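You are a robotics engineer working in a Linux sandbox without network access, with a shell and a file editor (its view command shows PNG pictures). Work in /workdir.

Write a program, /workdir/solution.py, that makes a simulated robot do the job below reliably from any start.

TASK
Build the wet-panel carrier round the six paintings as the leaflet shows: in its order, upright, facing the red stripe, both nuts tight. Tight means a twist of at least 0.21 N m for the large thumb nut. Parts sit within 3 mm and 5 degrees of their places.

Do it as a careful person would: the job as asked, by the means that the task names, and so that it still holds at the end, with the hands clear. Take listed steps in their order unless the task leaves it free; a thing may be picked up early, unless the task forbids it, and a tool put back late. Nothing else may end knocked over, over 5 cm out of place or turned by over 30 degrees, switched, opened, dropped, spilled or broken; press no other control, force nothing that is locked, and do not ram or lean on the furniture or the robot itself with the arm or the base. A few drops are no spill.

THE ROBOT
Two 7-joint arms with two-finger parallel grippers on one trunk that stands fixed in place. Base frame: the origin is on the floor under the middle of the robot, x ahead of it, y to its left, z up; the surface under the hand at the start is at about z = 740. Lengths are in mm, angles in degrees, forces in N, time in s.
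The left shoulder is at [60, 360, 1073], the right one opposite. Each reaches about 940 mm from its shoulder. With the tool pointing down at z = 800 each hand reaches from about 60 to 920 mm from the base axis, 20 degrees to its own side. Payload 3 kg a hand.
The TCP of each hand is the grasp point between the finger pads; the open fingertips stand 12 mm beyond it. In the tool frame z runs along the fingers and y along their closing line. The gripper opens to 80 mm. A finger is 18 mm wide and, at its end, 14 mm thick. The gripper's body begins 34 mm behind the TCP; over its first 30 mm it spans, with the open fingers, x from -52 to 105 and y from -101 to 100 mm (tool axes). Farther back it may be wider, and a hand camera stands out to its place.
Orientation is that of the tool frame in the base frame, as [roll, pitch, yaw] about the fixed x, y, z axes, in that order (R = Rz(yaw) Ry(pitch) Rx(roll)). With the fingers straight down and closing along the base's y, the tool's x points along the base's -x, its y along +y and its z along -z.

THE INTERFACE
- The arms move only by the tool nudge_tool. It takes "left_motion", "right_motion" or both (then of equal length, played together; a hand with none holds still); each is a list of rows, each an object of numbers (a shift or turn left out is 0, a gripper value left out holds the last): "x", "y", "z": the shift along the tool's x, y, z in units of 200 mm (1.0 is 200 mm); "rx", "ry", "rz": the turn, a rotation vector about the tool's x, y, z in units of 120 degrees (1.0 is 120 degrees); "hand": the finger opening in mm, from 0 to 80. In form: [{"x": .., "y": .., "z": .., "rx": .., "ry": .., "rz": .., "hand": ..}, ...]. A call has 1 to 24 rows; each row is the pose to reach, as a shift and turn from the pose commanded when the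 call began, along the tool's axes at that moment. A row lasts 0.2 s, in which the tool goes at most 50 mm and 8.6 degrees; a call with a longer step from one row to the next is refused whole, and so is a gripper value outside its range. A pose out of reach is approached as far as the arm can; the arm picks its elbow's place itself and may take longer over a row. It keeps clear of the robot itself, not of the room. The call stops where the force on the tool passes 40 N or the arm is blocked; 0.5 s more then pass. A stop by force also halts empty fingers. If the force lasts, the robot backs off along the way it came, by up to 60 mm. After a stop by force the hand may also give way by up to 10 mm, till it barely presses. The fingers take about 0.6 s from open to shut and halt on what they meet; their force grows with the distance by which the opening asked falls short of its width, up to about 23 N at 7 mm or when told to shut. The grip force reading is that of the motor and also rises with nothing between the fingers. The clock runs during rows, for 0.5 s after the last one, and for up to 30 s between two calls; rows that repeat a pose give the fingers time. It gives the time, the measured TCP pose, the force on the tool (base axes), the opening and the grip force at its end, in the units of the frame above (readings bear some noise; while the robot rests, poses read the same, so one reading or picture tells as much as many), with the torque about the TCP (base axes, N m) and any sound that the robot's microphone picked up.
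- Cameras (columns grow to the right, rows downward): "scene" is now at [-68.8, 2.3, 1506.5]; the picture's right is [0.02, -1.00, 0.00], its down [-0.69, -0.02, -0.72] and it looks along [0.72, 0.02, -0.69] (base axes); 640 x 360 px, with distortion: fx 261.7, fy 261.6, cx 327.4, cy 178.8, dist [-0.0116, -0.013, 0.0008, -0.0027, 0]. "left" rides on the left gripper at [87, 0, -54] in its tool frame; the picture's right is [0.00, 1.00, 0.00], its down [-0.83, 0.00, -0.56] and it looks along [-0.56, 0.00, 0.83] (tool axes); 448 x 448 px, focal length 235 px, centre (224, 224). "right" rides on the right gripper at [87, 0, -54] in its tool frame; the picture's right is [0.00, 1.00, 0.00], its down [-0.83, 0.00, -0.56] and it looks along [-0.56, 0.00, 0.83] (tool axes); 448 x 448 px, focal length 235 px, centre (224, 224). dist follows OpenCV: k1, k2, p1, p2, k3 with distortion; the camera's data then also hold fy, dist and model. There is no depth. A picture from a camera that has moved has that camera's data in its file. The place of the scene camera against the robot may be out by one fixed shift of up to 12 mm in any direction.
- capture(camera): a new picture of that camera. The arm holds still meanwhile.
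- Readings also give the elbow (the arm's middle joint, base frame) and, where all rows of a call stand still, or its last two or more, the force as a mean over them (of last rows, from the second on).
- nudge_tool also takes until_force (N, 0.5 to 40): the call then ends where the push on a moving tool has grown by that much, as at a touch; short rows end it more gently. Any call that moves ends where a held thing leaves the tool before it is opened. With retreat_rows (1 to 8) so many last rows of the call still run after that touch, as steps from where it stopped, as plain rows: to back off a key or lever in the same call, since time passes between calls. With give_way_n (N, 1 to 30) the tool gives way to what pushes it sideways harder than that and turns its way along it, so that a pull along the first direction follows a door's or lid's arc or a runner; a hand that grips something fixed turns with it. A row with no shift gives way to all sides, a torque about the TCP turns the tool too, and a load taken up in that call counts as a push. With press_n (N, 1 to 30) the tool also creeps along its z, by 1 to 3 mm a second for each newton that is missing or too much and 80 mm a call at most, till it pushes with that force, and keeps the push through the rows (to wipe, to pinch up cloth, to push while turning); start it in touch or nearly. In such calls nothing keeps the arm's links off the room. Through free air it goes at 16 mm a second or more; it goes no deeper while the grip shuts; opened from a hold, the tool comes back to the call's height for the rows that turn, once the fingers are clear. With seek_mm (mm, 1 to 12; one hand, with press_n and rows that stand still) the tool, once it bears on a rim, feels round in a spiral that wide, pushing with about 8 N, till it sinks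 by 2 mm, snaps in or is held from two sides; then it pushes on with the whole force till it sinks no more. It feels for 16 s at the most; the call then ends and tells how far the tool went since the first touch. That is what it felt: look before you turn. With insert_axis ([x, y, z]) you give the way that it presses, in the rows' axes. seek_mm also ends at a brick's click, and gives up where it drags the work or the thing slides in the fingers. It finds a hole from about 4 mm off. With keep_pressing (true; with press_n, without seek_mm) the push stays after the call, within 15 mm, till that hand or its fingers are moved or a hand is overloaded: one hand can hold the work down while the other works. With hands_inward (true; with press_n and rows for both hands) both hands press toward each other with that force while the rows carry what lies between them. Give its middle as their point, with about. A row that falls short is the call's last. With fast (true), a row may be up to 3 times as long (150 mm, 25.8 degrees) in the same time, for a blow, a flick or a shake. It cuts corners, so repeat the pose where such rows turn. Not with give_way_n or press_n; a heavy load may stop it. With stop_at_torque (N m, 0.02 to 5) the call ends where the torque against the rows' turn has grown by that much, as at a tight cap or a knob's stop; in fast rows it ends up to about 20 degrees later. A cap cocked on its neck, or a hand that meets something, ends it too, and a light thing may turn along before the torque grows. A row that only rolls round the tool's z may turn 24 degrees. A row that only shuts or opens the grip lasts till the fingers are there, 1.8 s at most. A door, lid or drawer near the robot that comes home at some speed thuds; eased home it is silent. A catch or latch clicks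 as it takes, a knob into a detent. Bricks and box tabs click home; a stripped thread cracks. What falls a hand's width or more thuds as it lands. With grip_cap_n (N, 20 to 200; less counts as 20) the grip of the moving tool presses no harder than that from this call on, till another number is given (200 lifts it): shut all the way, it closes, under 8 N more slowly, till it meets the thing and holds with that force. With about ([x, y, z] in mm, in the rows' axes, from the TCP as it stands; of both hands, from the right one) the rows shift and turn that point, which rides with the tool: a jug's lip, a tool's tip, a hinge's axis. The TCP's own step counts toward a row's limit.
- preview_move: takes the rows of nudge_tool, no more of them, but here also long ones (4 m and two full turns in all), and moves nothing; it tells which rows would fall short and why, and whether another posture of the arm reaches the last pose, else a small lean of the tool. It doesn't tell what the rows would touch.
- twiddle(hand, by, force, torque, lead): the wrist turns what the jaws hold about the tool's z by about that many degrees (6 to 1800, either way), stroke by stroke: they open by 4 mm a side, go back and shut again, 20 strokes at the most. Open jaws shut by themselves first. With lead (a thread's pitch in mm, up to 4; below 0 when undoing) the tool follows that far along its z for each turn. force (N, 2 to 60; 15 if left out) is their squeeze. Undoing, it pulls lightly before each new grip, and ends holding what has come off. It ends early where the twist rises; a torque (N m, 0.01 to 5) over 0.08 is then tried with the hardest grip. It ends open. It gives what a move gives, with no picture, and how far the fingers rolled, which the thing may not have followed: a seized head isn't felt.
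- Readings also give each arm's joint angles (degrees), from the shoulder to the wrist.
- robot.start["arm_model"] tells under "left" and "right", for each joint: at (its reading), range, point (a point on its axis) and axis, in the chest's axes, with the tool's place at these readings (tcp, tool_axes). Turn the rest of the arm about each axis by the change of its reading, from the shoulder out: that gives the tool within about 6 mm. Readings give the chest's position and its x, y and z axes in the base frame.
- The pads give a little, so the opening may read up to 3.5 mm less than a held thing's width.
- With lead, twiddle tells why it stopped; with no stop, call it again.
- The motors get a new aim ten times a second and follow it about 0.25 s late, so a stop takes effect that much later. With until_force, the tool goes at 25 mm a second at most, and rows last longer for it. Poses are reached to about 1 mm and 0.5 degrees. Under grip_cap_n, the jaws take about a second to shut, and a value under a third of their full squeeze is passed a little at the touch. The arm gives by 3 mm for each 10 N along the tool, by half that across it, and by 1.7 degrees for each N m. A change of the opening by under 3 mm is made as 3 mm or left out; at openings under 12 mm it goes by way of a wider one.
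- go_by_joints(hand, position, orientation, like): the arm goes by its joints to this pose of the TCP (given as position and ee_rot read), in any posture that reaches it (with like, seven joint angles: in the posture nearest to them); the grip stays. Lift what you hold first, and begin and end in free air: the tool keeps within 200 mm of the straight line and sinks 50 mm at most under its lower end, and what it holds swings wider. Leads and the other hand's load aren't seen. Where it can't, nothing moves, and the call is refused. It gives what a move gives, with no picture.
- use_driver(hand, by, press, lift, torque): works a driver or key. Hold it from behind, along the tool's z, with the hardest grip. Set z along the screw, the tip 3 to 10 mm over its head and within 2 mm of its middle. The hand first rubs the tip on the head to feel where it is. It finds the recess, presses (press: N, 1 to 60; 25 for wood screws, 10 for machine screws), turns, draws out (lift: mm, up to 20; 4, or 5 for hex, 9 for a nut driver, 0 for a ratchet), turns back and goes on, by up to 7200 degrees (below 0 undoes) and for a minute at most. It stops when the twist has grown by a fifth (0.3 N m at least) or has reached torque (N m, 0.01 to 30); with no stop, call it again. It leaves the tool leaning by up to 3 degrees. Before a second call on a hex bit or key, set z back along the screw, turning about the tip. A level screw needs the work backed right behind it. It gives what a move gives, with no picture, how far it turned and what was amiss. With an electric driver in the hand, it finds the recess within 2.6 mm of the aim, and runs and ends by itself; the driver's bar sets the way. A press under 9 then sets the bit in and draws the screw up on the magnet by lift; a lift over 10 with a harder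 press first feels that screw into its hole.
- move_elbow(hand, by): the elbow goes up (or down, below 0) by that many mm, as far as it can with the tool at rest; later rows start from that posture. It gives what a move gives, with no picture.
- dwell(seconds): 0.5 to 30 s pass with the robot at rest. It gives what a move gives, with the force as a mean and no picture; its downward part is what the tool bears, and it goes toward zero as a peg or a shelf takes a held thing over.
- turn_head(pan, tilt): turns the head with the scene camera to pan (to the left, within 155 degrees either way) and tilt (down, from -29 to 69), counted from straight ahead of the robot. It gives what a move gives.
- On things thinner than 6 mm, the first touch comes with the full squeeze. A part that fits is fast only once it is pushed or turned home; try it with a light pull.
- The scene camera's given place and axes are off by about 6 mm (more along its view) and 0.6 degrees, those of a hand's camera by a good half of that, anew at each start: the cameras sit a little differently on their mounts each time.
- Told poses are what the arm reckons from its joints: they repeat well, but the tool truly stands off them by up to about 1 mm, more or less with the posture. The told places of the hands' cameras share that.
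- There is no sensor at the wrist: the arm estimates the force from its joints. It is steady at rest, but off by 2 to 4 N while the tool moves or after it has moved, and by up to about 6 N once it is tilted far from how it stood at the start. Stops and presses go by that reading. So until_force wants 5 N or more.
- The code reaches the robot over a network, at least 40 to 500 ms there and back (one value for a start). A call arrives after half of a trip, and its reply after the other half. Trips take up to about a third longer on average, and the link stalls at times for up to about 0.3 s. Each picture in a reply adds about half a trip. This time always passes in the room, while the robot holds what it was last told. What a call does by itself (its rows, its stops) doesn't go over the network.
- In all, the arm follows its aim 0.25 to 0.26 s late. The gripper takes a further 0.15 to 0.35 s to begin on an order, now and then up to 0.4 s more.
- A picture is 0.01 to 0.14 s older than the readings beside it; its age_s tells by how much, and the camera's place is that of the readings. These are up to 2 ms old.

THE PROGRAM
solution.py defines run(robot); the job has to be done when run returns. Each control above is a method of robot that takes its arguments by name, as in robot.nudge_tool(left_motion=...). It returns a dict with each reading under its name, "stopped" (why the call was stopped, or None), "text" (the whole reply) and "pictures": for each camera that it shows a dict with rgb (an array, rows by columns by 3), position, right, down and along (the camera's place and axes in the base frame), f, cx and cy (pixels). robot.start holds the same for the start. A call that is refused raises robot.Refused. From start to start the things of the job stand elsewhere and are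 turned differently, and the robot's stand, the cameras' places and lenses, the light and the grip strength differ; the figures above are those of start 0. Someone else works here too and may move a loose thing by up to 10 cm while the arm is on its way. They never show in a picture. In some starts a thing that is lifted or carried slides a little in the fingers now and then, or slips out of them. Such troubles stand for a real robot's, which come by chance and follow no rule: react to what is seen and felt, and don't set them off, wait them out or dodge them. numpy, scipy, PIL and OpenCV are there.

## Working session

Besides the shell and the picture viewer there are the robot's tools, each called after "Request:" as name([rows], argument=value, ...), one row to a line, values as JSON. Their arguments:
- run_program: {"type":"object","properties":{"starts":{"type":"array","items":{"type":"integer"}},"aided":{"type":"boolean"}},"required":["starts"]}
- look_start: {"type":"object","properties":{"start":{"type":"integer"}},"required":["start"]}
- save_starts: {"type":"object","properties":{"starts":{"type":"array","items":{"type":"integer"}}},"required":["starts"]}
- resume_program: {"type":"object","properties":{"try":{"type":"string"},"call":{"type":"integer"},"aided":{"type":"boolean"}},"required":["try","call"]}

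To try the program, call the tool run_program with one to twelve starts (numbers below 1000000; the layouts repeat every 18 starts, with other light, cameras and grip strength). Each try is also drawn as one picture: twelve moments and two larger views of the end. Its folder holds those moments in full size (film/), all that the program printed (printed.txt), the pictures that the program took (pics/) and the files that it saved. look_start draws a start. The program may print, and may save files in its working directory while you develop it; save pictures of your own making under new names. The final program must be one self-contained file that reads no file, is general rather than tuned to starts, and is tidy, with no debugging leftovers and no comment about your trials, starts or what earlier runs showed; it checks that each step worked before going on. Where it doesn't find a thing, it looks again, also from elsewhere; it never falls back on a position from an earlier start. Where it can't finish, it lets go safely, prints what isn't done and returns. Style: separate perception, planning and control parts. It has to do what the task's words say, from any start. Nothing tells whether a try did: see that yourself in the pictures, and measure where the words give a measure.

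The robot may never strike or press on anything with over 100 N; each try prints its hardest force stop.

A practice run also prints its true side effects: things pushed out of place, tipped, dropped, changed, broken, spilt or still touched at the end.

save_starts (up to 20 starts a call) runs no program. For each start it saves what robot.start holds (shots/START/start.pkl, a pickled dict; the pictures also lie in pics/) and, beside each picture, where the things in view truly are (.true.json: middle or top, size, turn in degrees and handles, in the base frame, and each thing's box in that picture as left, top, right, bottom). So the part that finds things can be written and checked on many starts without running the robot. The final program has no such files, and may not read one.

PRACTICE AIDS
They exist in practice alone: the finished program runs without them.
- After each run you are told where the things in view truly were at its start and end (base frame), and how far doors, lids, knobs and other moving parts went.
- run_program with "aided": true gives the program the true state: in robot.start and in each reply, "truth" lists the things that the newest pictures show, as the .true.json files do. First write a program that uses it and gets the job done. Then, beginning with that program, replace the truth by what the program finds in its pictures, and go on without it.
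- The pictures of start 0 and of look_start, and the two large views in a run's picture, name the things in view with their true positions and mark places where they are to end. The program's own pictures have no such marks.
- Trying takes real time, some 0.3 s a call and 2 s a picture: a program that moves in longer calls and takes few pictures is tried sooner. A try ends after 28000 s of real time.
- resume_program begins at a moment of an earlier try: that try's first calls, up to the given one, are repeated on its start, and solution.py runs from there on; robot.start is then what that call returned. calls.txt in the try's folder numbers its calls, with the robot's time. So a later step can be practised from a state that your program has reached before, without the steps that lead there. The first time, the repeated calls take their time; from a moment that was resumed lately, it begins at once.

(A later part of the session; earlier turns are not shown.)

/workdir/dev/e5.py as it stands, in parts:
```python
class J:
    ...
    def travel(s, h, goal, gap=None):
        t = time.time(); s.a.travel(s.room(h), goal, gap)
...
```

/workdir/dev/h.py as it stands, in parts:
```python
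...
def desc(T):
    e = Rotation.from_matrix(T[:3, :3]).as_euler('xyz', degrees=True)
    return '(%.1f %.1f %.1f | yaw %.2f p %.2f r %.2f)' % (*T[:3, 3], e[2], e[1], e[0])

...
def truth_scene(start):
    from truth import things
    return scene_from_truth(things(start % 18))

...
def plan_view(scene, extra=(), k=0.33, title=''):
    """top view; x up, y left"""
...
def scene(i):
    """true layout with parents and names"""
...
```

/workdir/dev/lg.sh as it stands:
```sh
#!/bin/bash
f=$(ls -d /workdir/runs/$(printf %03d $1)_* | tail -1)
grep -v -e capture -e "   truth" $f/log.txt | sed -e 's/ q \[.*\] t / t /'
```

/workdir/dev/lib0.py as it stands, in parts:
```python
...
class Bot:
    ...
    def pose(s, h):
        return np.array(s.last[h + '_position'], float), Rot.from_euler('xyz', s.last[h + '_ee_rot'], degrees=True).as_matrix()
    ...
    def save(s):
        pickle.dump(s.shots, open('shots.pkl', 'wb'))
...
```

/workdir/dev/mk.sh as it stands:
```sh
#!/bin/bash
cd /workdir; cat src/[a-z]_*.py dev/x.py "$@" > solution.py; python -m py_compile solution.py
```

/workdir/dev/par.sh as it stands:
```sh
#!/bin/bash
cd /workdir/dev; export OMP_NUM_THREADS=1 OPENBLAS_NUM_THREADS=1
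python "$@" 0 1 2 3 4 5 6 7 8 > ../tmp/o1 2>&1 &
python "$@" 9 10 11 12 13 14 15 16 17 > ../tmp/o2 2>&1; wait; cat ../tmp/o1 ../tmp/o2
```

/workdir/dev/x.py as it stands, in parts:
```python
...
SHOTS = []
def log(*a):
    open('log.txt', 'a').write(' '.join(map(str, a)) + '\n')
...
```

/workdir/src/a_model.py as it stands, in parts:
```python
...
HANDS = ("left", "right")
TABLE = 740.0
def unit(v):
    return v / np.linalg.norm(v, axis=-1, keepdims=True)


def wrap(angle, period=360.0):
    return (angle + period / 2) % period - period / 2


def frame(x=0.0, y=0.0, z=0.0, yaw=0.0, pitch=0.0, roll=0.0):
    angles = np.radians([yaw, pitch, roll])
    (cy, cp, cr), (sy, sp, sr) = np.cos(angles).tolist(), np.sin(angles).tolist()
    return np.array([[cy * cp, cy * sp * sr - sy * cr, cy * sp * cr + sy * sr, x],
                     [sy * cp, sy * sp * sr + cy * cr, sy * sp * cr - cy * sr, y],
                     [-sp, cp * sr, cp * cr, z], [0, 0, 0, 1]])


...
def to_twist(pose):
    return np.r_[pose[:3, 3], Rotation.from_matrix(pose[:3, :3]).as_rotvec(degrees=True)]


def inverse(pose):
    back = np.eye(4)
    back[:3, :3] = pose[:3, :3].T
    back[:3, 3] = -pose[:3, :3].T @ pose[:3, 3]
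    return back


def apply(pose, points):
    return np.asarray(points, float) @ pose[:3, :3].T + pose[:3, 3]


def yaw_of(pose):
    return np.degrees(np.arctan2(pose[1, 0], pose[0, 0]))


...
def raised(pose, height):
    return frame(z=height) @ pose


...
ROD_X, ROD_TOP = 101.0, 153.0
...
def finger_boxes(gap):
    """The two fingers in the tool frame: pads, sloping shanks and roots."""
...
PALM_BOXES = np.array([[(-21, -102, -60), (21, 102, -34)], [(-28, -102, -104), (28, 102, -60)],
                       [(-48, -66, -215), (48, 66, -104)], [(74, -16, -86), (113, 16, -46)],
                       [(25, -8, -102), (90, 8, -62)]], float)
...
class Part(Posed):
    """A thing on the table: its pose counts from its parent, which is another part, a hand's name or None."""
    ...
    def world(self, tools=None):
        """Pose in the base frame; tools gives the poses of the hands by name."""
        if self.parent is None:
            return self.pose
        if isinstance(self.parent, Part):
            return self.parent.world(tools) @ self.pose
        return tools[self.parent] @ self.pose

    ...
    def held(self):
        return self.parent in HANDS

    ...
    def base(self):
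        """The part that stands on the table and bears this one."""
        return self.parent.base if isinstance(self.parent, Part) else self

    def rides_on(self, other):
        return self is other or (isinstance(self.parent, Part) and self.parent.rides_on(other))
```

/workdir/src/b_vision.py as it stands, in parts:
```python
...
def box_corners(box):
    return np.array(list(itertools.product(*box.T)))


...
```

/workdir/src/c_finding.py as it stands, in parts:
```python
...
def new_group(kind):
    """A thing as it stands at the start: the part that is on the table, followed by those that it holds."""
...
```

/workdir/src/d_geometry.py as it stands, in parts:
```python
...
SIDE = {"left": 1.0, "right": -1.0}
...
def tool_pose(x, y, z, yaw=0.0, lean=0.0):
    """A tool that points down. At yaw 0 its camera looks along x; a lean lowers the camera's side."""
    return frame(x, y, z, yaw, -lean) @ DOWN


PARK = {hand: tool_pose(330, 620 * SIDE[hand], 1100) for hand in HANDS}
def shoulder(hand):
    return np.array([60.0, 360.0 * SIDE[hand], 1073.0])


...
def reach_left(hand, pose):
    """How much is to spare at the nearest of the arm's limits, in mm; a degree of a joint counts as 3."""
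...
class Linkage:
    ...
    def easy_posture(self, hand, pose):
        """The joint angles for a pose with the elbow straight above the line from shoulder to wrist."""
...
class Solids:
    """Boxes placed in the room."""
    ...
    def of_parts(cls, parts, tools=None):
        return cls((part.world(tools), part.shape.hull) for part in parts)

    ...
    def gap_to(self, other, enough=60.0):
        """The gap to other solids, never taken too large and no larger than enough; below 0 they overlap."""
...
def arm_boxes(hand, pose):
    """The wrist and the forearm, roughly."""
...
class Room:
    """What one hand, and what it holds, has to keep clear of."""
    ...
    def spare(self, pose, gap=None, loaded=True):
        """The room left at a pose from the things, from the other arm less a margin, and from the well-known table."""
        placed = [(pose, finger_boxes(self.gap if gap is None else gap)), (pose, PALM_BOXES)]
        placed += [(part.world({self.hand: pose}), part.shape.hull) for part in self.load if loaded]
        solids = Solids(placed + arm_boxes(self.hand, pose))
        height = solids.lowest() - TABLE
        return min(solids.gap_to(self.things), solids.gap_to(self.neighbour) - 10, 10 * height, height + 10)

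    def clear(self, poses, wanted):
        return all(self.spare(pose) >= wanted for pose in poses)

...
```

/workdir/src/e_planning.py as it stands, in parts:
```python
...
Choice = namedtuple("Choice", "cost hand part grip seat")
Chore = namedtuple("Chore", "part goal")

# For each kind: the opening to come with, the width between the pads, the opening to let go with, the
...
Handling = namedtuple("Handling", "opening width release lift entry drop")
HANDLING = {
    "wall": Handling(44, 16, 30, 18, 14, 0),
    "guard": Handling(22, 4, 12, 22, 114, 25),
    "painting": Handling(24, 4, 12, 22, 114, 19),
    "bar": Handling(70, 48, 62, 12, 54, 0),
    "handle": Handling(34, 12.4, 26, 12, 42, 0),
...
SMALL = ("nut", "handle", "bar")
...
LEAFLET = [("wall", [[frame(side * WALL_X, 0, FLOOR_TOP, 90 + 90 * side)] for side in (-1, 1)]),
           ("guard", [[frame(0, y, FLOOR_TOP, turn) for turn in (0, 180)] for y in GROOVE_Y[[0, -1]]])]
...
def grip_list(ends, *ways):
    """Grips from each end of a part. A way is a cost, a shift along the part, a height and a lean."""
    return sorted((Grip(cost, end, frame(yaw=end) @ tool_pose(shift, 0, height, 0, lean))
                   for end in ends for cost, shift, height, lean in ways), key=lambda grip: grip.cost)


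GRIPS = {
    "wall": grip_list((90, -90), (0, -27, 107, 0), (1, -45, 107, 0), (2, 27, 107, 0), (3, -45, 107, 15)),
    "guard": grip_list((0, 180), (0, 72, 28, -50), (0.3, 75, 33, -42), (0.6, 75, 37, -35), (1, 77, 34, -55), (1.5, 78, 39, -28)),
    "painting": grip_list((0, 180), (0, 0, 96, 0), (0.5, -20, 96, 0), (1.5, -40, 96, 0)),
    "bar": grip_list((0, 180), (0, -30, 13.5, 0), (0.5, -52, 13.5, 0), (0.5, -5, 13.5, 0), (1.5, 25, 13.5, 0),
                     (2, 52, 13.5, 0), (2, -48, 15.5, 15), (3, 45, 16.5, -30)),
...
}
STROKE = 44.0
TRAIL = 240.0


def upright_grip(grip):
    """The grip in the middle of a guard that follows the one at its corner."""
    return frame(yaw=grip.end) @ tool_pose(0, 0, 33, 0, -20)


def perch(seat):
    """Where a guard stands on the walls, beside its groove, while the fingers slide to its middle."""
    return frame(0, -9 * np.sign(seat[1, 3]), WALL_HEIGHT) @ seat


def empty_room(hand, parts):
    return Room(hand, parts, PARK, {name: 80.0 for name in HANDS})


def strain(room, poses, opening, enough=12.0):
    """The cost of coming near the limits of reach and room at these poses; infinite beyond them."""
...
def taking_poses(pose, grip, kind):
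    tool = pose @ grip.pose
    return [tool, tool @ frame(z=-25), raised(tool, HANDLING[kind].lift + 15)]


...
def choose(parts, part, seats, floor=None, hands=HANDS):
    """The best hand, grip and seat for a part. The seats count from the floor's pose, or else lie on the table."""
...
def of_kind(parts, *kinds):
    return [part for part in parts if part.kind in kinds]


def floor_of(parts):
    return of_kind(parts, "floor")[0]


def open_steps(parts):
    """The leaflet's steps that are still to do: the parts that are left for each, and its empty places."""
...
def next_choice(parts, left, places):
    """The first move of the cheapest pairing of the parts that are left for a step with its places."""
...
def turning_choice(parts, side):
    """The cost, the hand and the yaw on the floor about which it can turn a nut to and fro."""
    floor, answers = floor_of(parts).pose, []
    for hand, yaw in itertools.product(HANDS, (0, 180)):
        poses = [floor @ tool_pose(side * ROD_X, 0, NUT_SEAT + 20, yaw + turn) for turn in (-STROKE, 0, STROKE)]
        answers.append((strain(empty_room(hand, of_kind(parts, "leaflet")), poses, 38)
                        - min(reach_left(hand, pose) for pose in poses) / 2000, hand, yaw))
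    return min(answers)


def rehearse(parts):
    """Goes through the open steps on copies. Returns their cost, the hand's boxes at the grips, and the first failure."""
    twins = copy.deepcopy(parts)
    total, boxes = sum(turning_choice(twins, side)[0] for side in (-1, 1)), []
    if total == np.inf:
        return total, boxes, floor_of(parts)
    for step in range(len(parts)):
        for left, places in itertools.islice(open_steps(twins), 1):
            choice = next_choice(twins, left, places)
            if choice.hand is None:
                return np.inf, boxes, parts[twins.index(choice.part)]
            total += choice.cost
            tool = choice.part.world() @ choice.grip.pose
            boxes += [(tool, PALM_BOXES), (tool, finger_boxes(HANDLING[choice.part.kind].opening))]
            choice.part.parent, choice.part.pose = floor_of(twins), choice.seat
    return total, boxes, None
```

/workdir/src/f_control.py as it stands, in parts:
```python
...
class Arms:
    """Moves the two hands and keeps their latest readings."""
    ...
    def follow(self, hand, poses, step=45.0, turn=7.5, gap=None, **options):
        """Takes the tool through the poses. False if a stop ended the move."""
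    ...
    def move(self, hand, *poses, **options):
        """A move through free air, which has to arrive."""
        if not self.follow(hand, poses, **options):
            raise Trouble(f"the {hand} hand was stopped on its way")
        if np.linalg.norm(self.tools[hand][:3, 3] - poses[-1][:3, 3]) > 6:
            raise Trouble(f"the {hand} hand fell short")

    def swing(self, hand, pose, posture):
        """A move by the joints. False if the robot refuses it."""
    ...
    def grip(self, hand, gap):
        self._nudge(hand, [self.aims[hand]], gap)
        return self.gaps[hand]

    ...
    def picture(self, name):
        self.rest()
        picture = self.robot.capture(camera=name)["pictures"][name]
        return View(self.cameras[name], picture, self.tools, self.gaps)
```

```bash
cd /workdir/dev && cat > t23.py <<'E'
from h import *
rack=new_group('rack'); g=rack[1]
rack[0].pose=frame(700,300,TABLE,-90)
room=Room('left',[p for p in rack if p is not g],PARK,{h:80 for h in HANDS})
fl=Part('floor',frame(700,100,TABLE,-90)); W=[Part('wall',s[0],fl) for s in LEAFLET[0][1]]
room2=Room('left',[fl]+W,PARK,{h:80 for h in HANDS})
for sh,ht,ln in [(69,27,-50),(72,28,-50),(72,30,-50),(73,31,-50),(75,33,-42),(75,37,-35),(77,34,-55),(79,36,-50),(72,30,-60),(74,32,-62),(76,35,-45),(75,33,-50),(73,32,-55),(77,37,-38),(78,38,-35)]:
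    G=tool_pose(sh,0,ht,0,ln);T=g.world()@G
    S=lambda b:Solids([(T,b)])
    print(sh,ht,ln,'palm %.1f'%S(PALM_BOXES).gap_to(room.things),'fing %.1f %.1f'%(S(finger_boxes(16)).gap_to(room.things),S(finger_boxes(14)).gap_to(room.things)),'perch %.1f'%room2.spare(fl.pose@perch(LEAFLET[1][1][0][0])@G,13), 'corner in tool',apply(inverse(G),(75,0,36))[[0,2]])
for i in range(18):
    sc=scene(i); out=[]
    for p in of_kind(sc,'guard'):
        h='left' if p.world()[1,3]>50 else 'right'
        for end in (0,180):
            T=p.world()@frame(yaw=end)@tool_pose(75,0,33,0,-50)
            sol=Solids([(T,PALM_BOXES),(T,finger_boxes(16))]+arm_boxes(h,T))
            near=[(q.kind,round(sol.gap_to(Solids.of_parts([q])))) for q in sc if q.kind not in('wall',) and q.base is not p.base]
            out.append('%s%d r%.0f %s'%(h[0],end,reach_left(h,T),[x for x in near if x[1]<12] or ''))
    print(i,' | '.join(out))
E
python t23.py
```

```text
69 27 -50 palm 6.5 fing 2.0 2.6 perch 5.3 corner in tool [  3.04 -10.38]
72 28 -50 palm 9.5 fing 2.0 3.0 perch 6.5 corner in tool [ 4.2  -7.44]
72 30 -50 palm 9.5 fing 2.0 3.0 perch 6.5 corner in tool [ 2.67 -6.15]
73 31 -50 palm 10.5 fing 2.0 3.0 perch 6.5 corner in tool [ 2.54 -4.75]
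75 33 -42 palm 7.1 fing 2.0 3.0 perch 11.4 corner in tool [ 2.01 -2.23]
75 37 -35 palm 2.3 fing 2.0 2.5 perch 16.5 corner in tool [-0.57  0.82]
77 34 -55 palm 17.8 fing 7.2 7.2 perch 6.5 corner in tool [2.79 0.49]
79 36 -50 palm 16.5 fing 7.7 7.7 perch 10.8 corner in tool [2.57 3.06]
72 30 -60 palm 15.9 fing 3.6 3.6 perch 6.3 corner in tool [ 3.7 -5.6]
74 32 -62 palm 19.2 fing 6.2 6.2 perch 6.5 corner in tool [ 3.06 -2.76]
76 35 -45 palm 10.2 fing 3.1 3.1 perch 12.1 corner in tool [1.41 0.  ]
75 33 -50 palm 12.5 fing 3.7 3.7 perch 7.8 corner in tool [ 2.3  -1.93]
73 32 -55 palm 13.8 fing 3.2 3.2 perch 6.5 corner in tool [ 2.13 -3.93]
77 37 -38 palm 6.4 fing 2.0 3.0 perch 16.5 corner in tool [0.96 2.02]
78 38 -35 palm 5.3 fing 2.0 3.0 perch 16.5 corner in tool [1.31 3.36]
0 l0 r125 [('floor', -9)] | l180 r134 [('handle', 11)] | r0 r112  | r180 r-59 
1 l0 r144 [('floor', -52)] | l180 r164  | r0 r126  | r180 r97 [('floor', -4)]
2 l0 r187 [('floor', 1)] | l180 r121 [('handle', 8)] | r0 r90  | r180 r171 
3 l0 r136 [('floor', -12)] | l180 r137 [('handle', -11)] | r0 r169  | r180 r195 [('floor', -35)]
4 l0 r76 [('floor', 1)] | l180 r149  | r0 r159  | r180 r151 
5 l0 r130 [('floor', 8), ('handle', -5)] | l180 r127  | r0 r80  | r180 r7 [('floor', 3)]
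6 l0 r100 [('floor', -4)] | l180 r111  | r0 r107  | r180 r186 [('floor', -28)]
7 l0 r-46 [('floor', -13)] | l180 r107  | r0 r141  | r180 r41 [('floor', -25)]
8 l0 r127 [('floor', 0)] | l180 r112 [('handle', 1)] | r0 r109  | r180 r-6 [('floor', -45)]
9 l0 r212 [('handle', -11)] | l180 r190  | r0 r185  | r180 r231 
10 l0 r179  | l180 r108  | r0 r145  | r180 r66 
11 l0 r224  | l180 r192  | r0 r94  | r180 r-65 [('floor', -22)]
12 l0 r185 [('floor', -33)] | l180 r160  | r0 r120  | r180 r-33 [('floor', 10)]
13 l0 r113 [('floor', -25)] | l180 r124 [('handle', -11)] | r0 r125  | r180 r131 
14 l0 r192 [('floor', -27)] | l180 r159  | r0 r151  | r180 r86 [('floor', -12)]
15 l0 r223 [('floor', -27)] | l180 r180 [('handle', 5)] | r0 r124  | r180 r73 
16 l0 r229 [('handle', 7)] | l180 r97  | r0 r137  | r180 r194 [('floor', -7)]
17 l0 r203 [('handle', 11)] | l180 r125  | r0 r140  | r180 r87 [('floor', -58)]
```

```bash
cd /workdir && cat > dev/e16.py <<'E'
def test(robot):
    a = Arms(robot); sc = truth_scene(13); j = J(a, sc)
    for h in HANDS: a.move(h, raised(a.tools[h], 1080 - a.tools[h][2, 3]), PARK[h])
    def say(h, tag, name):
        a.picture(h); log('Y', tag, desc(a.tools[h]), a.forces[h], a.gaps[h], [(t['centre'], t['yaw'], t['tilt']) for t in SHOTS[-1][2]['truth'] if name in t['name']])
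    for h, side in (('left', 1), ('right', -1)):
        rod = apply(j.floor.pose, (side * ROD_X, 0, ROD_TOP - 10)); P = lambda dx, dy, yaw: tool_pose(rod[0] + dx, rod[1] + dy, rod[2], yaw)
        yaw = 100 if side > 0 else 100
        j.travel(h, raised(P(0, 0, yaw), 50), 36); a.move(h, P(0, 0, yaw), step=15); a.grip(h, 0); say(h, 'held', 'floor')
        for d in (-35, -70):
            log('Y', a.follow(h, [P(d, 0, yaw)], step=8, turn=3)); say(h, d, 'floor')
        a.grip(h, 36); a.move(h, raised(a.aims[h], 60)); v = a.picture(h)
        T = [t for t in SHOTS[-1][2]['truth'] if 'floor' in t['name']][0]; j.floor.pose = frame(*T['centre'][:2], TABLE, T['yaw'])
        j.travel(h, PARK[h])
E
dev/mk.sh dev/e5.py dev/e16.py
```

```text
(no output)
```

Request:
run_program(starts=[13], aided=true)

```text
start 13: the program ran to its end; ended at 53 s after 38 calls; force stops 1, the hardest at 40 N; side effects: none; picture: runs/035_start13/film.png
truly, at the start (base frame, mm): carrier floor middle [695.0, 55.0, 816.0], turned 101.0 degrees; grooved end wall middle [568.0, 471.0, 805.0], turned -82.0 degrees; plywood guard middle [565.0, 273.0, 763.0], turned -68.0 degrees; grooved end wall middle [575.0, -396.0, 805.0], turned 73.0 degrees; plywood guard middle [513.0, -172.0, 763.0], turned -100.0 degrees; landscape painting middle [611.0, -189.0, 795.0], turned -100.0 degrees; landscape painting middle [602.0, 289.0, 795.0], turned -68.0 degrees; landscape painting middle [671.0, -199.0, 795.0], turned -100.0 degrees; landscape painting middle [713.0, 334.0, 795.0], turned -68.0 degrees; landscape painting middle [552.0, -178.0, 795.0], turned -100.0 degrees; landscape painting middle [658.0, 311.0, 795.0], turned -68.0 degrees; clamping bar middle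 [430.0, -267.0, 746.0], turned 89.0 degrees; carrying handle middle [429.0, 349.0, 767.0], turned -99.0 degrees; large thumb nut middle [379.0, 103.0, 747.0], turned 23.0 degrees; large thumb nut middle [447.0, 26.0, 747.0], turned 95.0 degrees; slotted drying block middle [639.0, 304.0, 750.0], turned -68.0 degrees
truly, at the end (base frame, mm): carrier floor middle [595.0, 69.0, 816.0], turned 107.0 degrees; grooved end wall middle [568.0, 471.0, 805.0], turned -82.0 degrees; plywood guard middle [565.0, 273.0, 763.0], turned -68.0 degrees; grooved end wall middle [575.0, -396.0, 805.0], turned 73.0 degrees; plywood guard middle [513.0, -172.0, 763.0], turned -100.0 degrees; landscape painting middle [611.0, -189.0, 795.0], turned -100.0 degrees; landscape painting middle [602.0, 289.0, 795.0], turned -68.0 degrees; landscape painting middle [671.0, -199.0, 795.0], turned -100.0 degrees; landscape painting middle [713.0, 334.0, 795.0], turned -68.0 degrees; landscape painting middle [552.0, -178.0, 795.0], turned -100.0 degrees; landscape painting middle [658.0, 311.0, 795.0], turned -68.0 degrees; clamping bar middle [430.0, -267.0, 746.0], turned 89.0 degrees; carrying handle middle [429.0, 349.0, 767.0], turned -99.0 degrees; large thumb nut middle [379.0, 103.0, 747.0], turned 23.0 degrees; large thumb nut middle [447.0, 26.0, 747.0], turned 95.0 degrees
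```

```bash
cd /workdir && dev/lg.sh 35 | cut -c1-260 | tail -32
```

```text
  #2 nudge r 11  [329.8, -620.2, 1100.1] [179.9, 0.1, 180.0] F [-0.4, -0.1, -0.9] M [-0.09, 0.0, -0.07] gap 80.1 t 5.9 
  #3 go_by l 0 {'like': array([ 18.,  26.,   0., 104.,   0.,  50., 118.])} [675.9, 154.3, 933.0] [-180.0, 0.1, -80.0] F [-0.1, 0.0, -0.5] M [0.05, 0.05, -0.01] gap 80.1 t 10.2 
  #4 nudge l 1  [675.8, 154.0, 933.2] [-180.0, 0.0, -80.0] F [0.2, 0.5, -0.1] M [0.02, 0.08, 0.0] gap 36.0 t 11.8 
  #5 nudge l 4  [675.8, 154.4, 883.0] [-180.0, 0.0, -80.0] F [0.2, 1.3, -0.1] M [-0.1, 0.13, -0.06] gap 36.0 t 13.2 
  #6 nudge l 1  [675.7, 154.4, 883.0] [180.0, -0.1, -80.0] F [-0.6, 1.2, -0.3] M [-0.1, 0.07, -0.04] gap 5.7 t 14.4 
Y held (675.70 154.40 883.00 | yaw -80.00 p 0.00 r 180.00) [-0.4  1.3 -0.3] 5.7 [([695.0, 55.0, 816.0], 101.0, 0)]
  #9 nudge l 5  [641.1, 154.3, 882.8] [180.0, 0.1, -80.1] F [0.4, 1.4, -1.1] M [0.09, 0.13, 0.0] gap 5.4 t 18.1 
Y True
Y -35 (641.00 154.30 882.80 | yaw -80.10 p 0.10 r 180.00) [ 1.   0.6 -1.1] 5.4 [([673.0, 58.0, 817.0], 109.0, 0)]
  #12 nudge l 5  [605.8, 154.3, 883.0] [-180.0, 0.0, -79.9] F [1.3, -0.3, -1.4] M [-0.08, 0.19, 0.05] gap 5.4 t 20.9 
Y True
Y -70 (605.90 154.50 883.00 | yaw -79.90 p 0.00 r 180.00) [ 1.2 -0.3 -1.4] 5.4 [([650.0, 64.0, 817.0], 116.0, 0)]
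  #15 nudge l 1  [605.8, 154.5, 882.9] [-180.0, 0.0, -80.0] F [0.8, -0.5, -1.6] M [0.07, 0.12, 0.09] gap 36.3 t 24.1 
  #16 nudge l 2  [605.9, 153.7, 942.5] [-180.0, -0.1, -79.9] F [1.1, 1.0, -2.0] M [-0.07, 0.11, 0.02] gap 36.3 t 25.1 
  #19 go_by l 0 {'like': array([-44., -32.,   0., 146.,   0.,  67., -44.])} [330.1, 619.9, 1100.4] [-180.0, 0.2, -179.7] F [2.6, -0.2, -2.1] M [0.12, 0.16, -0.04] gap 36.3 t 30.9 
  #20 nudge l 1  [330.3, 619.8, 1100.4] [-180.0, 0.1, -179.7] F [2.6, -0.2, -2.1] M [0.13, 0.16, -0.04] gap 36.3 t 31.7 
  #21 go_by r 0 {'like': array([ 28.,  38.,   0.,  84.,   0.,  58., -72.])} [694.2, -26.1, 932.1] [-180.0, -0.2, -80.0] F [-1.1, -0.2, -0.6] M [-0.04, -0.09, -0.03] gap 80.1 t 34.6 
  #22 nudge r 1  [694.3, -26.8, 933.3] [-180.0, -0.2, -79.9] F [-1.1, 0.2, -0.5] M [-0.06, -0.13, -0.02] gap 35.7 t 35.8 
  #23 nudge r 4  [694.4, -27.0, 883.0] [180.0, -0.2, -79.8] F [0.1, -1.2, 1.7] M [0.03, 0.05, 0.0] gap 35.7 t 37.2 
  #24 nudge r 1  [694.8, -27.3, 883.3] [180.0, -0.2, -79.8] F [1.8, -1.9, 1.4] M [0.02, 0.02, 0.05] gap 5.4 t 38.6 
Y held (694.80 -27.30 883.30 | yaw -79.80 p -0.20 r 180.00) [ 2.2 -2.2  1.7] 5.4 [([650.0, 64.0, 816.0], 116.0, 0)]
  #27 nudge r 5  [671.5, -27.3, 883.1] [180.0, -0.2, -80.0] F [0.5, 0.3, 0.8] M [-0.04, 0.08, 0.05] gap 5.4 t 41.3 stopped in row 5 (right hand): the force on the tool passed its limit at 40 N (the readings are from after the stop); the commanded pose is now t
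      stopped in row 5 (right hand): the force on the tool passed its limit at 40 N (the readings are from after the stop); the commanded pose is now the measured one
Y False
Y -35 (671.50 -27.30 883.10 | yaw -80.10 p -0.20 r 180.00) [-1.1  1.5  0.8] 5.4 [([632.0, 66.0, 816.0], 113.0, 0)]
  #30 nudge r 6  [625.1, -27.6, 883.2] [180.0, -0.2, -80.2] F [1.7, -3.7, 0.7] M [0.08, 0.08, -0.01] gap 5.7 t 44.3 
Y True
Y -70 (625.00 -27.30 883.20 | yaw -80.10 p -0.20 r 180.00) [ 1.1 -2.5  0.5] 5.7 [([595.0, 69.0, 816.0], 107.0, 0)]
  #33 nudge r 1  [625.0, -27.3, 883.2] [180.0, -0.2, -80.1] F [0.4, -0.7, 0.6] M [0.03, 0.05, -0.02] gap 35.7 t 46.8 
  #34 nudge r 2  [624.2, -27.1, 943.1] [180.0, -0.2, -80.1] F [0.5, -0.1, -0.7] M [-0.06, 0.07, 0.01] gap 35.7 t 47.8 
  #37 go_by r 0 {'like': array([-44., -32.,   0., 146.,   0.,  67., -44.])} [329.7, -620.2, 1100.0] [179.9, 0.2, -180.0] F [0.2, 0.0, -0.1] M [-0.01, 0.1, -0.02] gap 35.7 t 52.0 
  #38 nudge r 1  [329.9, -620.1, 1100.0] [179.9, 0.1, -179.9] F [0.1, 0.0, -0.1] M [-0.01, 0.1, -0.01] gap 35.7 t 52.8 
```

```bash
cd /workdir && python - <<'E'
s=open('src/e_planning.py').read()
s=s.replace('''    "guard": Handling(22, 4, 12, 22, 114, 25),
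    "painting": Handling(24, 4, 12, 22, 114, 19),''','''    "guard": Handling(16, 4, 12, 22, 120, 25),
    "painting": Handling(24, 4, 12, 22, 120, 19),''')
s=s.replace('''grip_list((0, 180), (0, 72, 28, -50), (0.3, 75, 33, -42), (0.6, 75, 37, -35), (1, 77, 34, -55), (1.5, 78, 39, -28)),''','''grip_list((0, 180), (0, 76, 33, -55), (0.5, 78, 35, -48), (1.5, 79, 38, -38)),''')
s=s.replace('''(0, 0, 96, 0), (0.5, -20, 96, 0), (1.5, -40, 96, 0)),''','''(0, 0, 96, 0), (1, -20, 96, 0)),''')
s=s.replace('''Chore = namedtuple("Chore", "part goal")''','''Chore = namedtuple("Chore", "part goal")
Stroke = namedtuple("Stroke", "hand grip shift poses")''')
s=s.replace('''STROKE = 44.0
TRAIL = 240.0
''','''# Half the angle of one turn of a nut, and how far behind a drawn rod the floor's point of turning lies.
SWING = 44.0
TRAIL = 245.0
''').replace('(-STROKE, 0, STROKE)','(-SWING, 0, SWING)')
i=s.index('def rehearse(parts):')
s=s[:i]+'''def rehearse(parts):
    """Puts the walls and panels among these parts in their places. Returns the cost, and the hand's boxes at the grips."""
    total, boxes = sum(turning_choice(parts, side)[0] for side in (-1, 1)), []
    while total < np.inf:
        left, places = next(open_steps(parts), ([], []))
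        if not left or left[0].kind in SMALL:
            break
        choice = next_choice(parts, left, places)
        total += choice.cost
        if choice.hand:
            taking, leaving = (pose @ choice.grip.pose for pose in (choice.part.world(), floor_of(parts).pose @ choice.seat))
            boxes += [(taking, PALM_BOXES), (taking, finger_boxes(HANDLING[choice.part.kind].opening))]
            if choice.part.kind == "guard":
                boxes.append((leaving @ inverse(choice.grip.pose) @ upright_grip(choice.grip), PALM_BOXES))
            choice.part.parent, choice.part.pose = floor_of(parts), choice.seat
    return total, boxes


def loose(parts):
    """The small parts that lie on the table."""
    return [part for part in of_kind(parts, *SMALL) if part.parent is None]


def footprints(parts, base, poses):
    """The boxes of a thing on the table and of all that it bears, at each of the poses."""
    return [(pose @ inverse(base.pose) @ part.world(), part.shape.hull) for pose in poses for part in parts if part.rides_on(base)]


def bounding_area(parts):
    """The corners of the rectangle that holds the parts, all of which is known to be table."""
    corners = np.concatenate([apply(part.world(), box_corners(np.array(part.shape.bounds))) for part in parts])
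    return corners[:, :2].min(0), corners[:, :2].max(0)


def lies_in(area, part, pose):
    corners = apply(pose, box_corners(np.array(part.shape.bounds)))[:, :2]
    return bool((corners >= area[0] - 1).all() and (corners <= area[1] + 1).all())


def rack_goal(parts, rack):
    """Where a rack has to be drawn to, across its paintings' faces, for all of them to be in reach; None if they are."""
    def reach(pose):
        return min((max(min(reach_left(hand, tool) for tool in taking_poses(pose @ part.pose, grip, "painting"))
                        for hand in HANDS for grip in GRIPS["painting"])
                    for part in of_kind(parts, "painting") if part.parent is rack), default=np.inf)

    poses = [rack.pose @ frame(y=shift) for shift in sorted(range(-150, 151, 5), key=abs)]
    return None if reach(rack.pose) > 8 else next((pose for pose in poses if reach(pose) > 24), None)


def rods_of(floor):
    return apply(floor, [(-ROD_X, 0, 0), (ROD_X, 0, 0)])


def site_miss(floor, site):
    return np.linalg.norm(rods_of(floor) - rods_of(site), axis=1)


def drawn(floor, side, shift):
    """The floor's poses while one of its rods is drawn by a shift; it follows like a trailer."""
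    rod, tail = apply(floor, [(side * ROD_X, 0, 0), (side * (ROD_X - TRAIL), 0, 0)])
    count, poses = int(np.linalg.norm(shift) / 12) + 1, []
    for _ in range(count):
        rod = rod + shift / count
        ahead = unit(rod - tail)
        tail = rod - TRAIL * ahead
        poses.append(frame(*(rod - ROD_X * ahead), np.degrees(np.arctan2(side * ahead[1], side * ahead[0]))))
    return poses


def next_stroke(parts, floor, site):
    """The pull at a rod that takes the floor from this pose nearest to its site; None if no rod can be held."""
    options = []
    for side, miss in zip((-1, 1), rods_of(site) - rods_of(floor)):
        shift = miss * min(1, 55 / max(abs(miss @ floor[:3, 1]), 1), 130 / max(np.linalg.norm(miss), 1))
        poses = drawn(floor, side, shift)
        options.append((np.linalg.norm(site_miss(poses[-1], site)), side, shift, poses))
    others = [part for part in parts if not part.rides_on(floor_of(parts))]
    for left, side, shift, poses in sorted(options, key=lambda option: option[0]):
        if left > np.linalg.norm(site_miss(floor, site)) - 3:
            break
        best = (np.inf, None, None)
        for hand in HANDS:
            room = empty_room(hand, others)
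            for grip in GRIPS["floor"]:
                tool = floor @ frame(side * ROD_X) @ grip.pose
                cost = grip.cost + np.linalg.norm(tool[:3, 3] - shoulder(hand)) / 2000 + abs(wrap(grip.end - 90 - 90 * side)) / 400
                if cost < best[0]:
                    cost += strain(room, [tool, tool @ frame(z=-60), frame(*shift) @ tool], HANDLING["floor"].opening)
                    best = min(best, (cost, hand, frame(side * ROD_X) @ grip.pose), key=lambda answer: answer[0])
        if best[1]:
            return Stroke(best[1], best[2], shift, poses)
    return None


def floor_way(parts, site, fixed):
    """The number of strokes and the floor's poses on its way to a site, clear of the fixed solids; None if there is none."""
    floor = floor_of(parts)
    poses, wanted = [floor.pose], min(Solids(footprints(parts, floor, [floor.pose])).gap_to(fixed) - 2, 12)
    for count in range(9):
        if site_miss(poses[-1], site).max() < 7:
            return count, poses[1:] + [site] * (count > 0)
        stroke = next_stroke(parts, poses[-1], site)
        if stroke is None or Solids(footprints(parts, floor, stroke.poses)).gap_to(fixed) < wanted:
            break
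        poses += stroke.poses
    return None


def likely_sites(parts, area, fixed):
    """Poses of the floor at which both hands reach all over it, with a rough cost; the cheapest first."""
    floor, small = floor_of(parts), [Solids.of_parts([part]) for part in loose(parts)]
    sites = [(0.0, floor.pose)]
    for dx, dy, turn in itertools.product(range(-220, 101, 20), range(-200, 201, 25), (0, -12, 12, -25, 25)):
        site = frame(dx, dy) @ floor.pose @ frame(yaw=turn)
        reach = min(reach_left(hand, site @ tool_pose(0, y, 230, yaw)) for hand in HANDS for y in (-54, 54)
                    for yaw in [0 if site[1, 0] * SIDE[hand] < 0 else 180])
        if reach > 4 and lies_in(area, floor, site) and site_miss(floor.pose, site).max() > 15:
            solids = Solids(footprints(parts, floor, [site]))
            if solids.gap_to(fixed) > 14:
                sites.append((2 + site_miss(floor.pose, site).sum() / 80 + 3 * (max(24 - reach, 0) / 10) ** 2
                              + sum(3 * (solids.gap_to(part) < 12) for part in small), site))
    return sorted(sites, key=lambda entry: entry[0])


def later_cost(built, part):
    """The cost of taking a small part to its seat, once the parts that come before it have gone."""
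    gone = [thing for thing in loose(built) if SMALL.index(thing.kind) > SMALL.index(part.kind)]
    return min(choose([thing for thing in built if thing not in gone], part, seats, floor_of(built).pose).cost
               for name, places in LEAFLET if name == part.name for seats in places)


def free_spot(now, built, index, area, keep_out):
    """A pose on the table to which a small part can be put now, and from where it can be taken later."""
    part, twin = now[index], built[index]
    others = Solids.of_parts([thing for thing in now if thing is not part])
    grid = itertools.product(np.arange(area[0][0], area[1][0], 14), np.arange(area[0][1], area[1][1], 25))
    spots = [frame(x, y, TABLE, yaw) for x, y in grid for yaw in ([0] if part.kind == "nut" else (90, 60, 120, 0))]
    best, tried = (np.inf, None), []
    for spot in sorted(spots, key=lambda spot: np.linalg.norm(spot[:3, 3] - part.pose[:3, 3])):
        solids = Solids([(spot, part.shape.hull)])
        if not lies_in(area, part, spot) or solids.gap_to(keep_out) < 16 or solids.gap_to(others) < 16:
            continue
        twin.pose = spot
        cost = later_cost(built, twin)
        if cost < best[0]:
            cost += choose(now, part, [spot, spot @ frame(yaw=180)]).cost - first_cost(now, part)
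        best = min(best, (cost, spot), key=lambda answer: answer[0])
        tried.append(cost)
        if best[0] < 1.2 + len(tried) / 25:
            break
    twin.pose = part.pose
    return best[1]


def first_cost(parts, part):
    """The cost of taking a part from where it is."""
    return choose(parts, part, [part.world()]).cost


def clearing(parts, area, goals, sweep):
    """What it costs to build with the floor and the racks at their goals, and the small parts to put aside first."""
    now, swept = copy.deepcopy(parts), Solids(sweep)
    in_way = [part for part in loose(now) if Solids.of_parts([part]).gap_to(swept) < 10]
    for absent in (in_way, loose(now)):
        built = copy.deepcopy(now)
        for part, goal in goals:
            built[parts.index(part)].pose = goal
        cost, boxes = rehearse([twin for part, twin in zip(now, built) if part not in absent])
        if cost < np.inf:
            break
    else:
        return np.inf, []
    hands, chores = Solids(boxes), []
    keep_out = Solids(sweep + boxes + footprints(built, floor_of(built), [floor_of(built).pose]))
    for _ in range(6):
        costs = {index: later_cost(built, built[index]) for index, part in enumerate(now) if part in loose(now)}
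        troubled = [index for index in costs if costs[index] > 6 or now[index] in in_way
                    or Solids.of_parts([now[index]]).gap_to(hands) < 2]
        if not troubled:
            return cost + sum(costs.values()) + 3 * len(chores), chores
        movable = (index for index in troubled if first_cost(now, now[index]) < np.inf)
        index, spot = next(((index, spot) for index in movable for spot in [free_spot(now, built, index, area, keep_out)]
                            if spot is not None), (None, None))
        if spot is None:
            break
        now[index].pose = built[index].pose = spot
        in_way = [part for part in in_way if part is not now[index]]
        chores.append(Chore(parts[index], spot))
    return np.inf, []


def preparation(parts, area):
    """The chores that bring everything within reach: small parts aside, the floor to its site, the racks nearer.

    None if no way is found.
    """
    floor = floor_of(parts)
    pulls = [Chore(rack, goal) for rack in of_kind(parts, "rack") for goal in [rack_goal(parts, rack)] if goal is not None]
    rack_sweep = [box for rack, goal in pulls for box in footprints(parts, rack, [rack.pose, goal])]
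    fixed = Solids(rack_sweep + [(part.world(), part.shape.hull) for part in parts
                                 if not part.rides_on(floor) and part.kind not in SMALL])
    best, rehearsed = (np.inf, None), 0
    for rough, site in likely_sites(parts, area, fixed):
        if rough > best[0] or rehearsed >= (8 if best[1] else 40):
            break
        found = floor_way(parts, site, fixed)
        if found is None:
            continue
        count, poses = found
        drags = [Chore(floor, site)] * (count > 0) + pulls
        cost, chores = clearing(parts, area, drags, rack_sweep + footprints(parts, floor, poses))
        DEBUG.append(("site", rough, site, count, cost, len(chores)))  #dbg
        best = min(best, (cost + 1.5 * count, chores + drags if cost < np.inf else None), key=lambda answer: answer[0])
        rehearsed += 1
    return best[1]
'''
open('src/e_planning.py','w').write(s)
E
cd dev; cat > t24.py <<'E'
from h import *
import time
for i in map(int,sys.argv[1:]):
    sc=scene(i); area=bounding_area([p for p in sc if p.kind!='leaflet']); t=time.time(); DEBUG.clear()
    ch=preparation(sc,area); fl=floor_of(sc)
    print(i,'t%.0f'%(time.time()-t),None if ch is None else [(c.part.name,np.round([*(c.goal-c.part.pose)[:2,3],wrap(yaw_of(c.goal)-yaw_of(c.part.pose))]).astype(int).tolist()) for c in ch],' '.join('%.0f/%d/%.0f'%(d[1],d[3],d[4]) for d in DEBUG[:12]),flush=True)
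    Image.fromarray(plan_view(sc,[(c.goal,c.part.shape.hull,(0,200,200)) for c in ch or []],title=str(i))).save(f'../tmp/p{i}.png')
E
timeout 560 ./par.sh t24.py
```

```text
0 t0 None 0/0/inf
1 t6 [('bar', [-6, 25, 12]), ('floor', [-20, -25, 12])] 0/0/inf 3/2/inf 3/2/inf 3/2/inf 3/2/inf 3/3/inf 3/2/inf 3/3/inf 3/2/inf 3/2/inf 3/1/inf 3/3/inf
2 t5 [('bar', [-21, -371, -174]), ('floor', [-80, -25, -12])] 0/0/inf 7/4/12 7/4/inf 7/4/14 7/4/inf 7/4/17 7/4/18 7/3/inf
3 t3 [('handle', [4, -78, 32])] 0/0/11 2/1/14 3/2/inf 3/2/13 3/2/inf 3/1/inf 3/1/inf 3/2/inf
4 t8 [('bar', [-53, -253, 0]), ('nut', [-72, 99, 124]), ('floor', [-180, -25, 25])] 0/0/inf 12/5/21 12/6/18 12/5/inf 12/6/inf 13/5/inf 13/6/inf 13/6/18
5 t2 [('floor', [-40, 25, 0]), ('rack', [-85, -6, 0])] 0/0/inf 3/2/inf 3/2/inf 3/2/inf 3/3/inf 3/1/inf 3/2/inf 4/3/inf 4/3/inf 4/1/inf 4/3/inf 4/2/inf
6 t4 [('floor', [0, -25, -12]), ('rack', [-20, 3, 0])] 0/0/12 2/1/11 2/1/8 3/2/8 3/2/10 3/2/inf 3/1/8 3/1/8
7 t9 [('handle', [-9, 4, -5]), ('bar', [82, 102, 90]), ('floor', [-80, -25, 0]), ('rack', [-17, -10, 0])] 0/0/inf 5/3/inf 6/2/inf 6/2/inf 6/2/inf 6/2/inf 6/3/inf 6/1/inf 7/3/inf 7/2/inf 7/3/inf 7/2/inf
8 t3 [('bar', [17, 40, 106]), ('floor', [-120, 0, 0]), ('rack', [-75, -3, 0])] 0/0/inf 8/2/inf 8/2/14 8/1/14 8/2/inf 8/2/14 8/2/inf 8/3/inf
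9 t12 [] 0/0/8 2/2/11 3/2/10 3/2/inf 3/2/16 3/2/8 3/1/8 3/1/8 3/2/11 3/2/11 3/2/8 3/2/11
10 t0 None 0/0/inf 25/5/inf
11 t5 [('bar', [-39, 185, -173]), ('floor', [-100, -50, 0])] 0/0/inf 7/2/14 8/3/13 8/3/16 8/3/inf 8/2/15 8/2/14 8/3/15
12 t17 [('bar', [-6, -168, -4]), ('nut', [-21, 4, -6]), ('floor', [-140, -50, 0]), ('rack', [-45, 5, 0])] 0/0/inf 8/3/15 8/3/15 9/3/15 9/3/15 9/2/15 9/3/15 9/3/15
13 t8 None 0/0/inf 3/1/inf 3/2/inf 3/2/inf 3/3/inf 3/2/inf 3/2/inf 3/3/inf 3/3/inf 3/2/inf 3/3/inf 4/2/inf
14 t3 [('floor', [0, -25, -12])] 0/0/inf 2/1/inf 3/2/inf 3/2/8 3/2/inf 3/2/11 3/1/10 3/1/inf
15 t13 [] 0/0/10 4/2/8 4/3/8 5/4/8 5/4/inf 5/4/8 5/4/8 5/4/inf 5/3/8 5/3/11 5/3/8 5/2/11
16 t2 [('floor', [-20, 25, -12])] 0/0/inf 2/2/inf 3/2/inf 3/2/12 3/2/inf 3/2/inf 3/2/inf 3/1/9
17 t2 [('floor', [-20, -25, 0])] 0/0/12 2/2/9 3/1/9 3/2/9 3/2/8 3/2/inf 3/2/inf 3/3/inf
```

```bash
cd /workdir/dev && cat > t25.py <<'E'
from h import *
import h
def why(sc):
    parts=copy.deepcopy(sc); parts=[p for p in parts if p.kind not in SMALL]
    print(' turning',[turning_choice(parts,s) for s in(-1,1)])
    while True:
        left,places=next(open_steps(parts),([],[]))
        if not left: break
        c=next_choice(parts,left,places)
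        if c.hand is None:
            print(' FAIL',c.part.name,desc(c.part.world()))
            for hand in HANDS:
                room=empty_room(hand,[t for t in parts if t is not c.part])
                for g in GRIPS[c.part.kind]:
                    P=taking_poses(c.part.world(),g,c.part.kind)
                    r=min(reach_left(hand,p) for p in P)
                    if r<-20: continue
                    o=[]
                    for seats in places:
                        for seat in seats:
                            H=HANDLING[c.part.kind]; held=upright_grip(g) if c.part.kind=='guard' else g.pose; F=floor_of(parts).pose
                            Q=[raised(F@seat@held,x) for x in (H.drop,H.entry)]+([F@perch(seat)@g.pose] if c.part.kind=='guard' else [])
                            o.append(' '.join('%.0f/%.0f'%(reach_left(hand,q),room.spare(q,H.release,False)) for q in Q))
                    print('   ',hand,g.end,g.cost,'take %.0f/%.0f'%(r,min(room.spare(p,HANDLING[c.part.kind].opening,False) for p in P)),o)
            return
        print(' ',c.part.name,c.hand,'%.1f'%c.cost,end=';'); c.part.parent,c.part.pose=floor_of(parts),c.seat
for i,d in ((13,(0,0,0)),(14,(0,0,0)),(1,(-20,0,0))):
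    sc=scene(i); f=floor_of(sc); f.pose=frame(*d[:2])@f.pose@frame(yaw=d[2]); print(i); why(sc)
E
python t25.py
```

```text
13
 turning [(np.float64(-0.03988611452309402), 'right', 0), (np.float64(-0.07848503970028975), 'left', 180)]
  wall right 0.3;  wall left 0.3;  guard right 1.3;  guard left 2.6;  purple painting right 4.2; FAIL blue painting (602.0 289.0 745.0 | yaw -68.00 p 0.00 r 0.00)
    left 0 0 take 161/18 ['-39/3 -39/50']
    left 180 0 take -13/18 ['124/3 115/50']
    left 0 1 take 161/18 ['-43/3 -43/50']
    left 180 1 take -19/16 ['136/3 127/50']
14
 turning [(np.float64(-0.07178601559262042), 'right', 0), (np.float64(-0.04351901616977915), 'left', 0)]
  wall left 0.4;  wall right 0.4;  guard right 1.6; FAIL guard (551.0 292.0 745.0 | yaw -86.00 p 0.00 r 0.00)
    left 0 0 take 171/-65 ['65/6 64/50 -86/7', '128/2 128/50 136/7']
    left 180 0 take 162/6 ['128/2 128/50 136/7', '65/6 64/50 -86/7']
    left 0 0.5 take 187/-49 ['65/6 64/50 -70/11', '128/2 128/50 131/11']
    left 180 0.5 take 158/6 ['128/2 128/50 131/11', '65/6 64/50 -70/11']
    left 0 1.5 take 211/-28 ['65/6 64/50 -42/17', '128/2 128/50 127/17']
    left 180 1.5 take 148/4 ['128/2 128/50 127/17', '65/6 64/50 -42/17']
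    right 0 0 take 84/-65 ['32/6 30/50 -171/7', '104/2 104/50 34/7']
    right 0 0.5 take 63/-49 ['32/6 30/50 -150/11', '104/2 104/50 43/11']
    right 0 1.5 take 32/-28 ['32/6 30/50 -116/17', '104/2 104/50 62/17']
1
 turning [(np.float64(-0.05877336071969699), 'right', 0), (np.float64(-0.08065838202306876), 'left', 180)]
  wall left 0.4;  wall right 0.4;  guard right 1.9;  guard left 1.9; FAIL purple painting (658.0 -178.0 745.0 | yaw -98.00 p 0.00 r 0.00)
    left 0 0 take 2/17 ['-27/26 -27/50']
    left 0 1 take 13/17 ['-31/26 -31/50']
    right 0 0 take 0/17 ['109/26 101/50']
    right 180 0 take 161/17 ['-24/26 -24/50']
    right 0 1 take -5/17 ['120/26 111/50']
    right 180 1 take 161/17 ['-28/26 -28/50']
```

```bash
cd /workdir && cat > dev/e17.py <<'E'
def test(robot):
    a = Arms(robot); sc = truth_scene(13); j = J(a, sc)
    log('Y', robot.start['arm_model']['left']['range'])
    for h in HANDS: a.move(h, raised(a.tools[h], 1080 - a.tools[h][2, 3]), PARK[h])
    h = 'left'
    for x, y, z in ((640, 80, 980), (740, 60, 980), (560, 330, 950)):
        hd = np.degrees(np.arctan2(y - 360, x - 60))
        j.travel(h, tool_pose(x, y, z, hd + 100))
        for r in (110, 116, 120, 124, 128, 132, 136, 140, 145):
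            P = tool_pose(x, y, z, hd + r); a.follow(h, [P], turn=4)
            log('Y', (x, y), r, np.round(to_twist(inverse(P) @ a.tools[h]), 1), np.round(a.angles[h]), a.reply['left_elbow'], a.stopped)
        a.follow(h, [tool_pose(x, y, z, hd + 100)], turn=4); log('Y back', np.round(a.angles[h]))
        for r in (122, 128, 135):
            P = tool_pose(x, y, z, hd + r); like = a.linkages[h].easy_posture(h, tool_pose(x, y, z, hd + 112))
            ok = a.swing(h, P, like); log('Y swing', r, ok, np.round(to_twist(inverse(P) @ a.tools[h]), 1), np.round(a.angles[h]))
            a.follow(h, [raised(P, -30)], step=10); log('Y  down', np.round(to_twist(inverse(raised(P, -30)) @ a.tools[h]), 1), np.round(a.angles[h])); a.follow(h, [P])
E
dev/mk.sh dev/e5.py dev/e17.py
```

```text
(no output)
```

Request:
run_program(starts=[13], aided=true)

```text
start 13: the program crashed; ended at 21 s after 15 calls; force stops 0; side effects: none; picture: runs/036_start13/film.png
truly, at the start (base frame, mm): carrier floor middle [695.0, 55.0, 816.0], turned 101.0 degrees; grooved end wall middle [568.0, 471.0, 805.0], turned -82.0 degrees; plywood guard middle [565.0, 273.0, 763.0], turned -68.0 degrees; grooved end wall middle [575.0, -396.0, 805.0], turned 73.0 degrees; plywood guard middle [513.0, -172.0, 763.0], turned -100.0 degrees; landscape painting middle [611.0, -189.0, 795.0], turned -100.0 degrees; landscape painting middle [602.0, 289.0, 795.0], turned -68.0 degrees; landscape painting middle [671.0, -199.0, 795.0], turned -100.0 degrees; landscape painting middle [713.0, 334.0, 795.0], turned -68.0 degrees; landscape painting middle [552.0, -178.0, 795.0], turned -100.0 degrees; landscape painting middle [658.0, 311.0, 795.0], turned -68.0 degrees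; clamping bar middle [430.0, -267.0, 746.0], turned 89.0 degrees; carrying handle middle [429.0, 349.0, 767.0], turned -99.0 degrees; large thumb nut middle [379.0, 103.0, 747.0], turned 23.0 degrees; large thumb nut middle [447.0, 26.0, 747.0], turned 95.0 degrees; slotted drying block middle [639.0, 304.0, 750.0], turned -68.0 degrees
truly, at the end (base frame, mm): carrier floor middle [695.0, 55.0, 816.0], turned 101.0 degrees; grooved end wall middle [568.0, 471.0, 805.0], turned -82.0 degrees; plywood guard middle [565.0, 273.0, 763.0], turned -68.0 degrees; grooved end wall middle [575.0, -396.0, 805.0], turned 73.0 degrees; plywood guard middle [513.0, -172.0, 763.0], turned -100.0 degrees; landscape painting middle [611.0, -189.0, 795.0], turned -100.0 degrees; landscape painting middle [602.0, 289.0, 795.0], turned -68.0 degrees; landscape painting middle [671.0, -199.0, 795.0], turned -100.0 degrees; landscape painting middle [713.0, 334.0, 795.0], turned -68.0 degrees; landscape painting middle [552.0, -178.0, 795.0], turned -100.0 degrees; landscape painting middle [658.0, 311.0, 795.0], turned -68.0 degrees; clamping bar middle [430.0, -267.0, 746.0], turned 89.0 degrees; carrying handle middle [429.0, 349.0, 767.0], turned -99.0 degrees; slotted drying block middle [639.0, 304.0, 750.0], turned -68.0 degrees; slotted drying block middle [592.0, -185.0, 750.0], turned -100.0 degrees; leaflet middle [964.0, 171.0, 873.0], turned -84.0 degrees
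Traceback (most recent call last):
  File "solution.py", line 1626, in run
    try: test(Spy(robot))
         ~~~~^^^^^^^^^^^^
  File "solution.py", line 1683, in test
    a.follow(h, [tool_pose(x, y, z, hd + 100)], turn=4); log('Y back', np.round(a.angles[h]))
    ~~~~~~~~^^^^^^^^^^^^^^^^^^^^^^^^^^^^^^^^^^^^^^^^^^^
  File "solution.py", line 1478, in follow
    self._nudge(hand, rows[first:first + self.ROWS], gap, **options)
    ~~~~~~~~~~~^^^^^^^^^^^^^^^^^^^^^^^^^^^^^^^^^^^^^^^^^^^^^^^^^^^^^
  File "solution.py", line 1464, in _nudge
    reply = self.robot.nudge_tool(**{hand + "_motion": rows}, **options)
  File "solution.py", line 1573, in call
    try: rep = f(**kw)
               ~^^^^^^
Refused: row 1 steps farther than a row can; nothing moved
```

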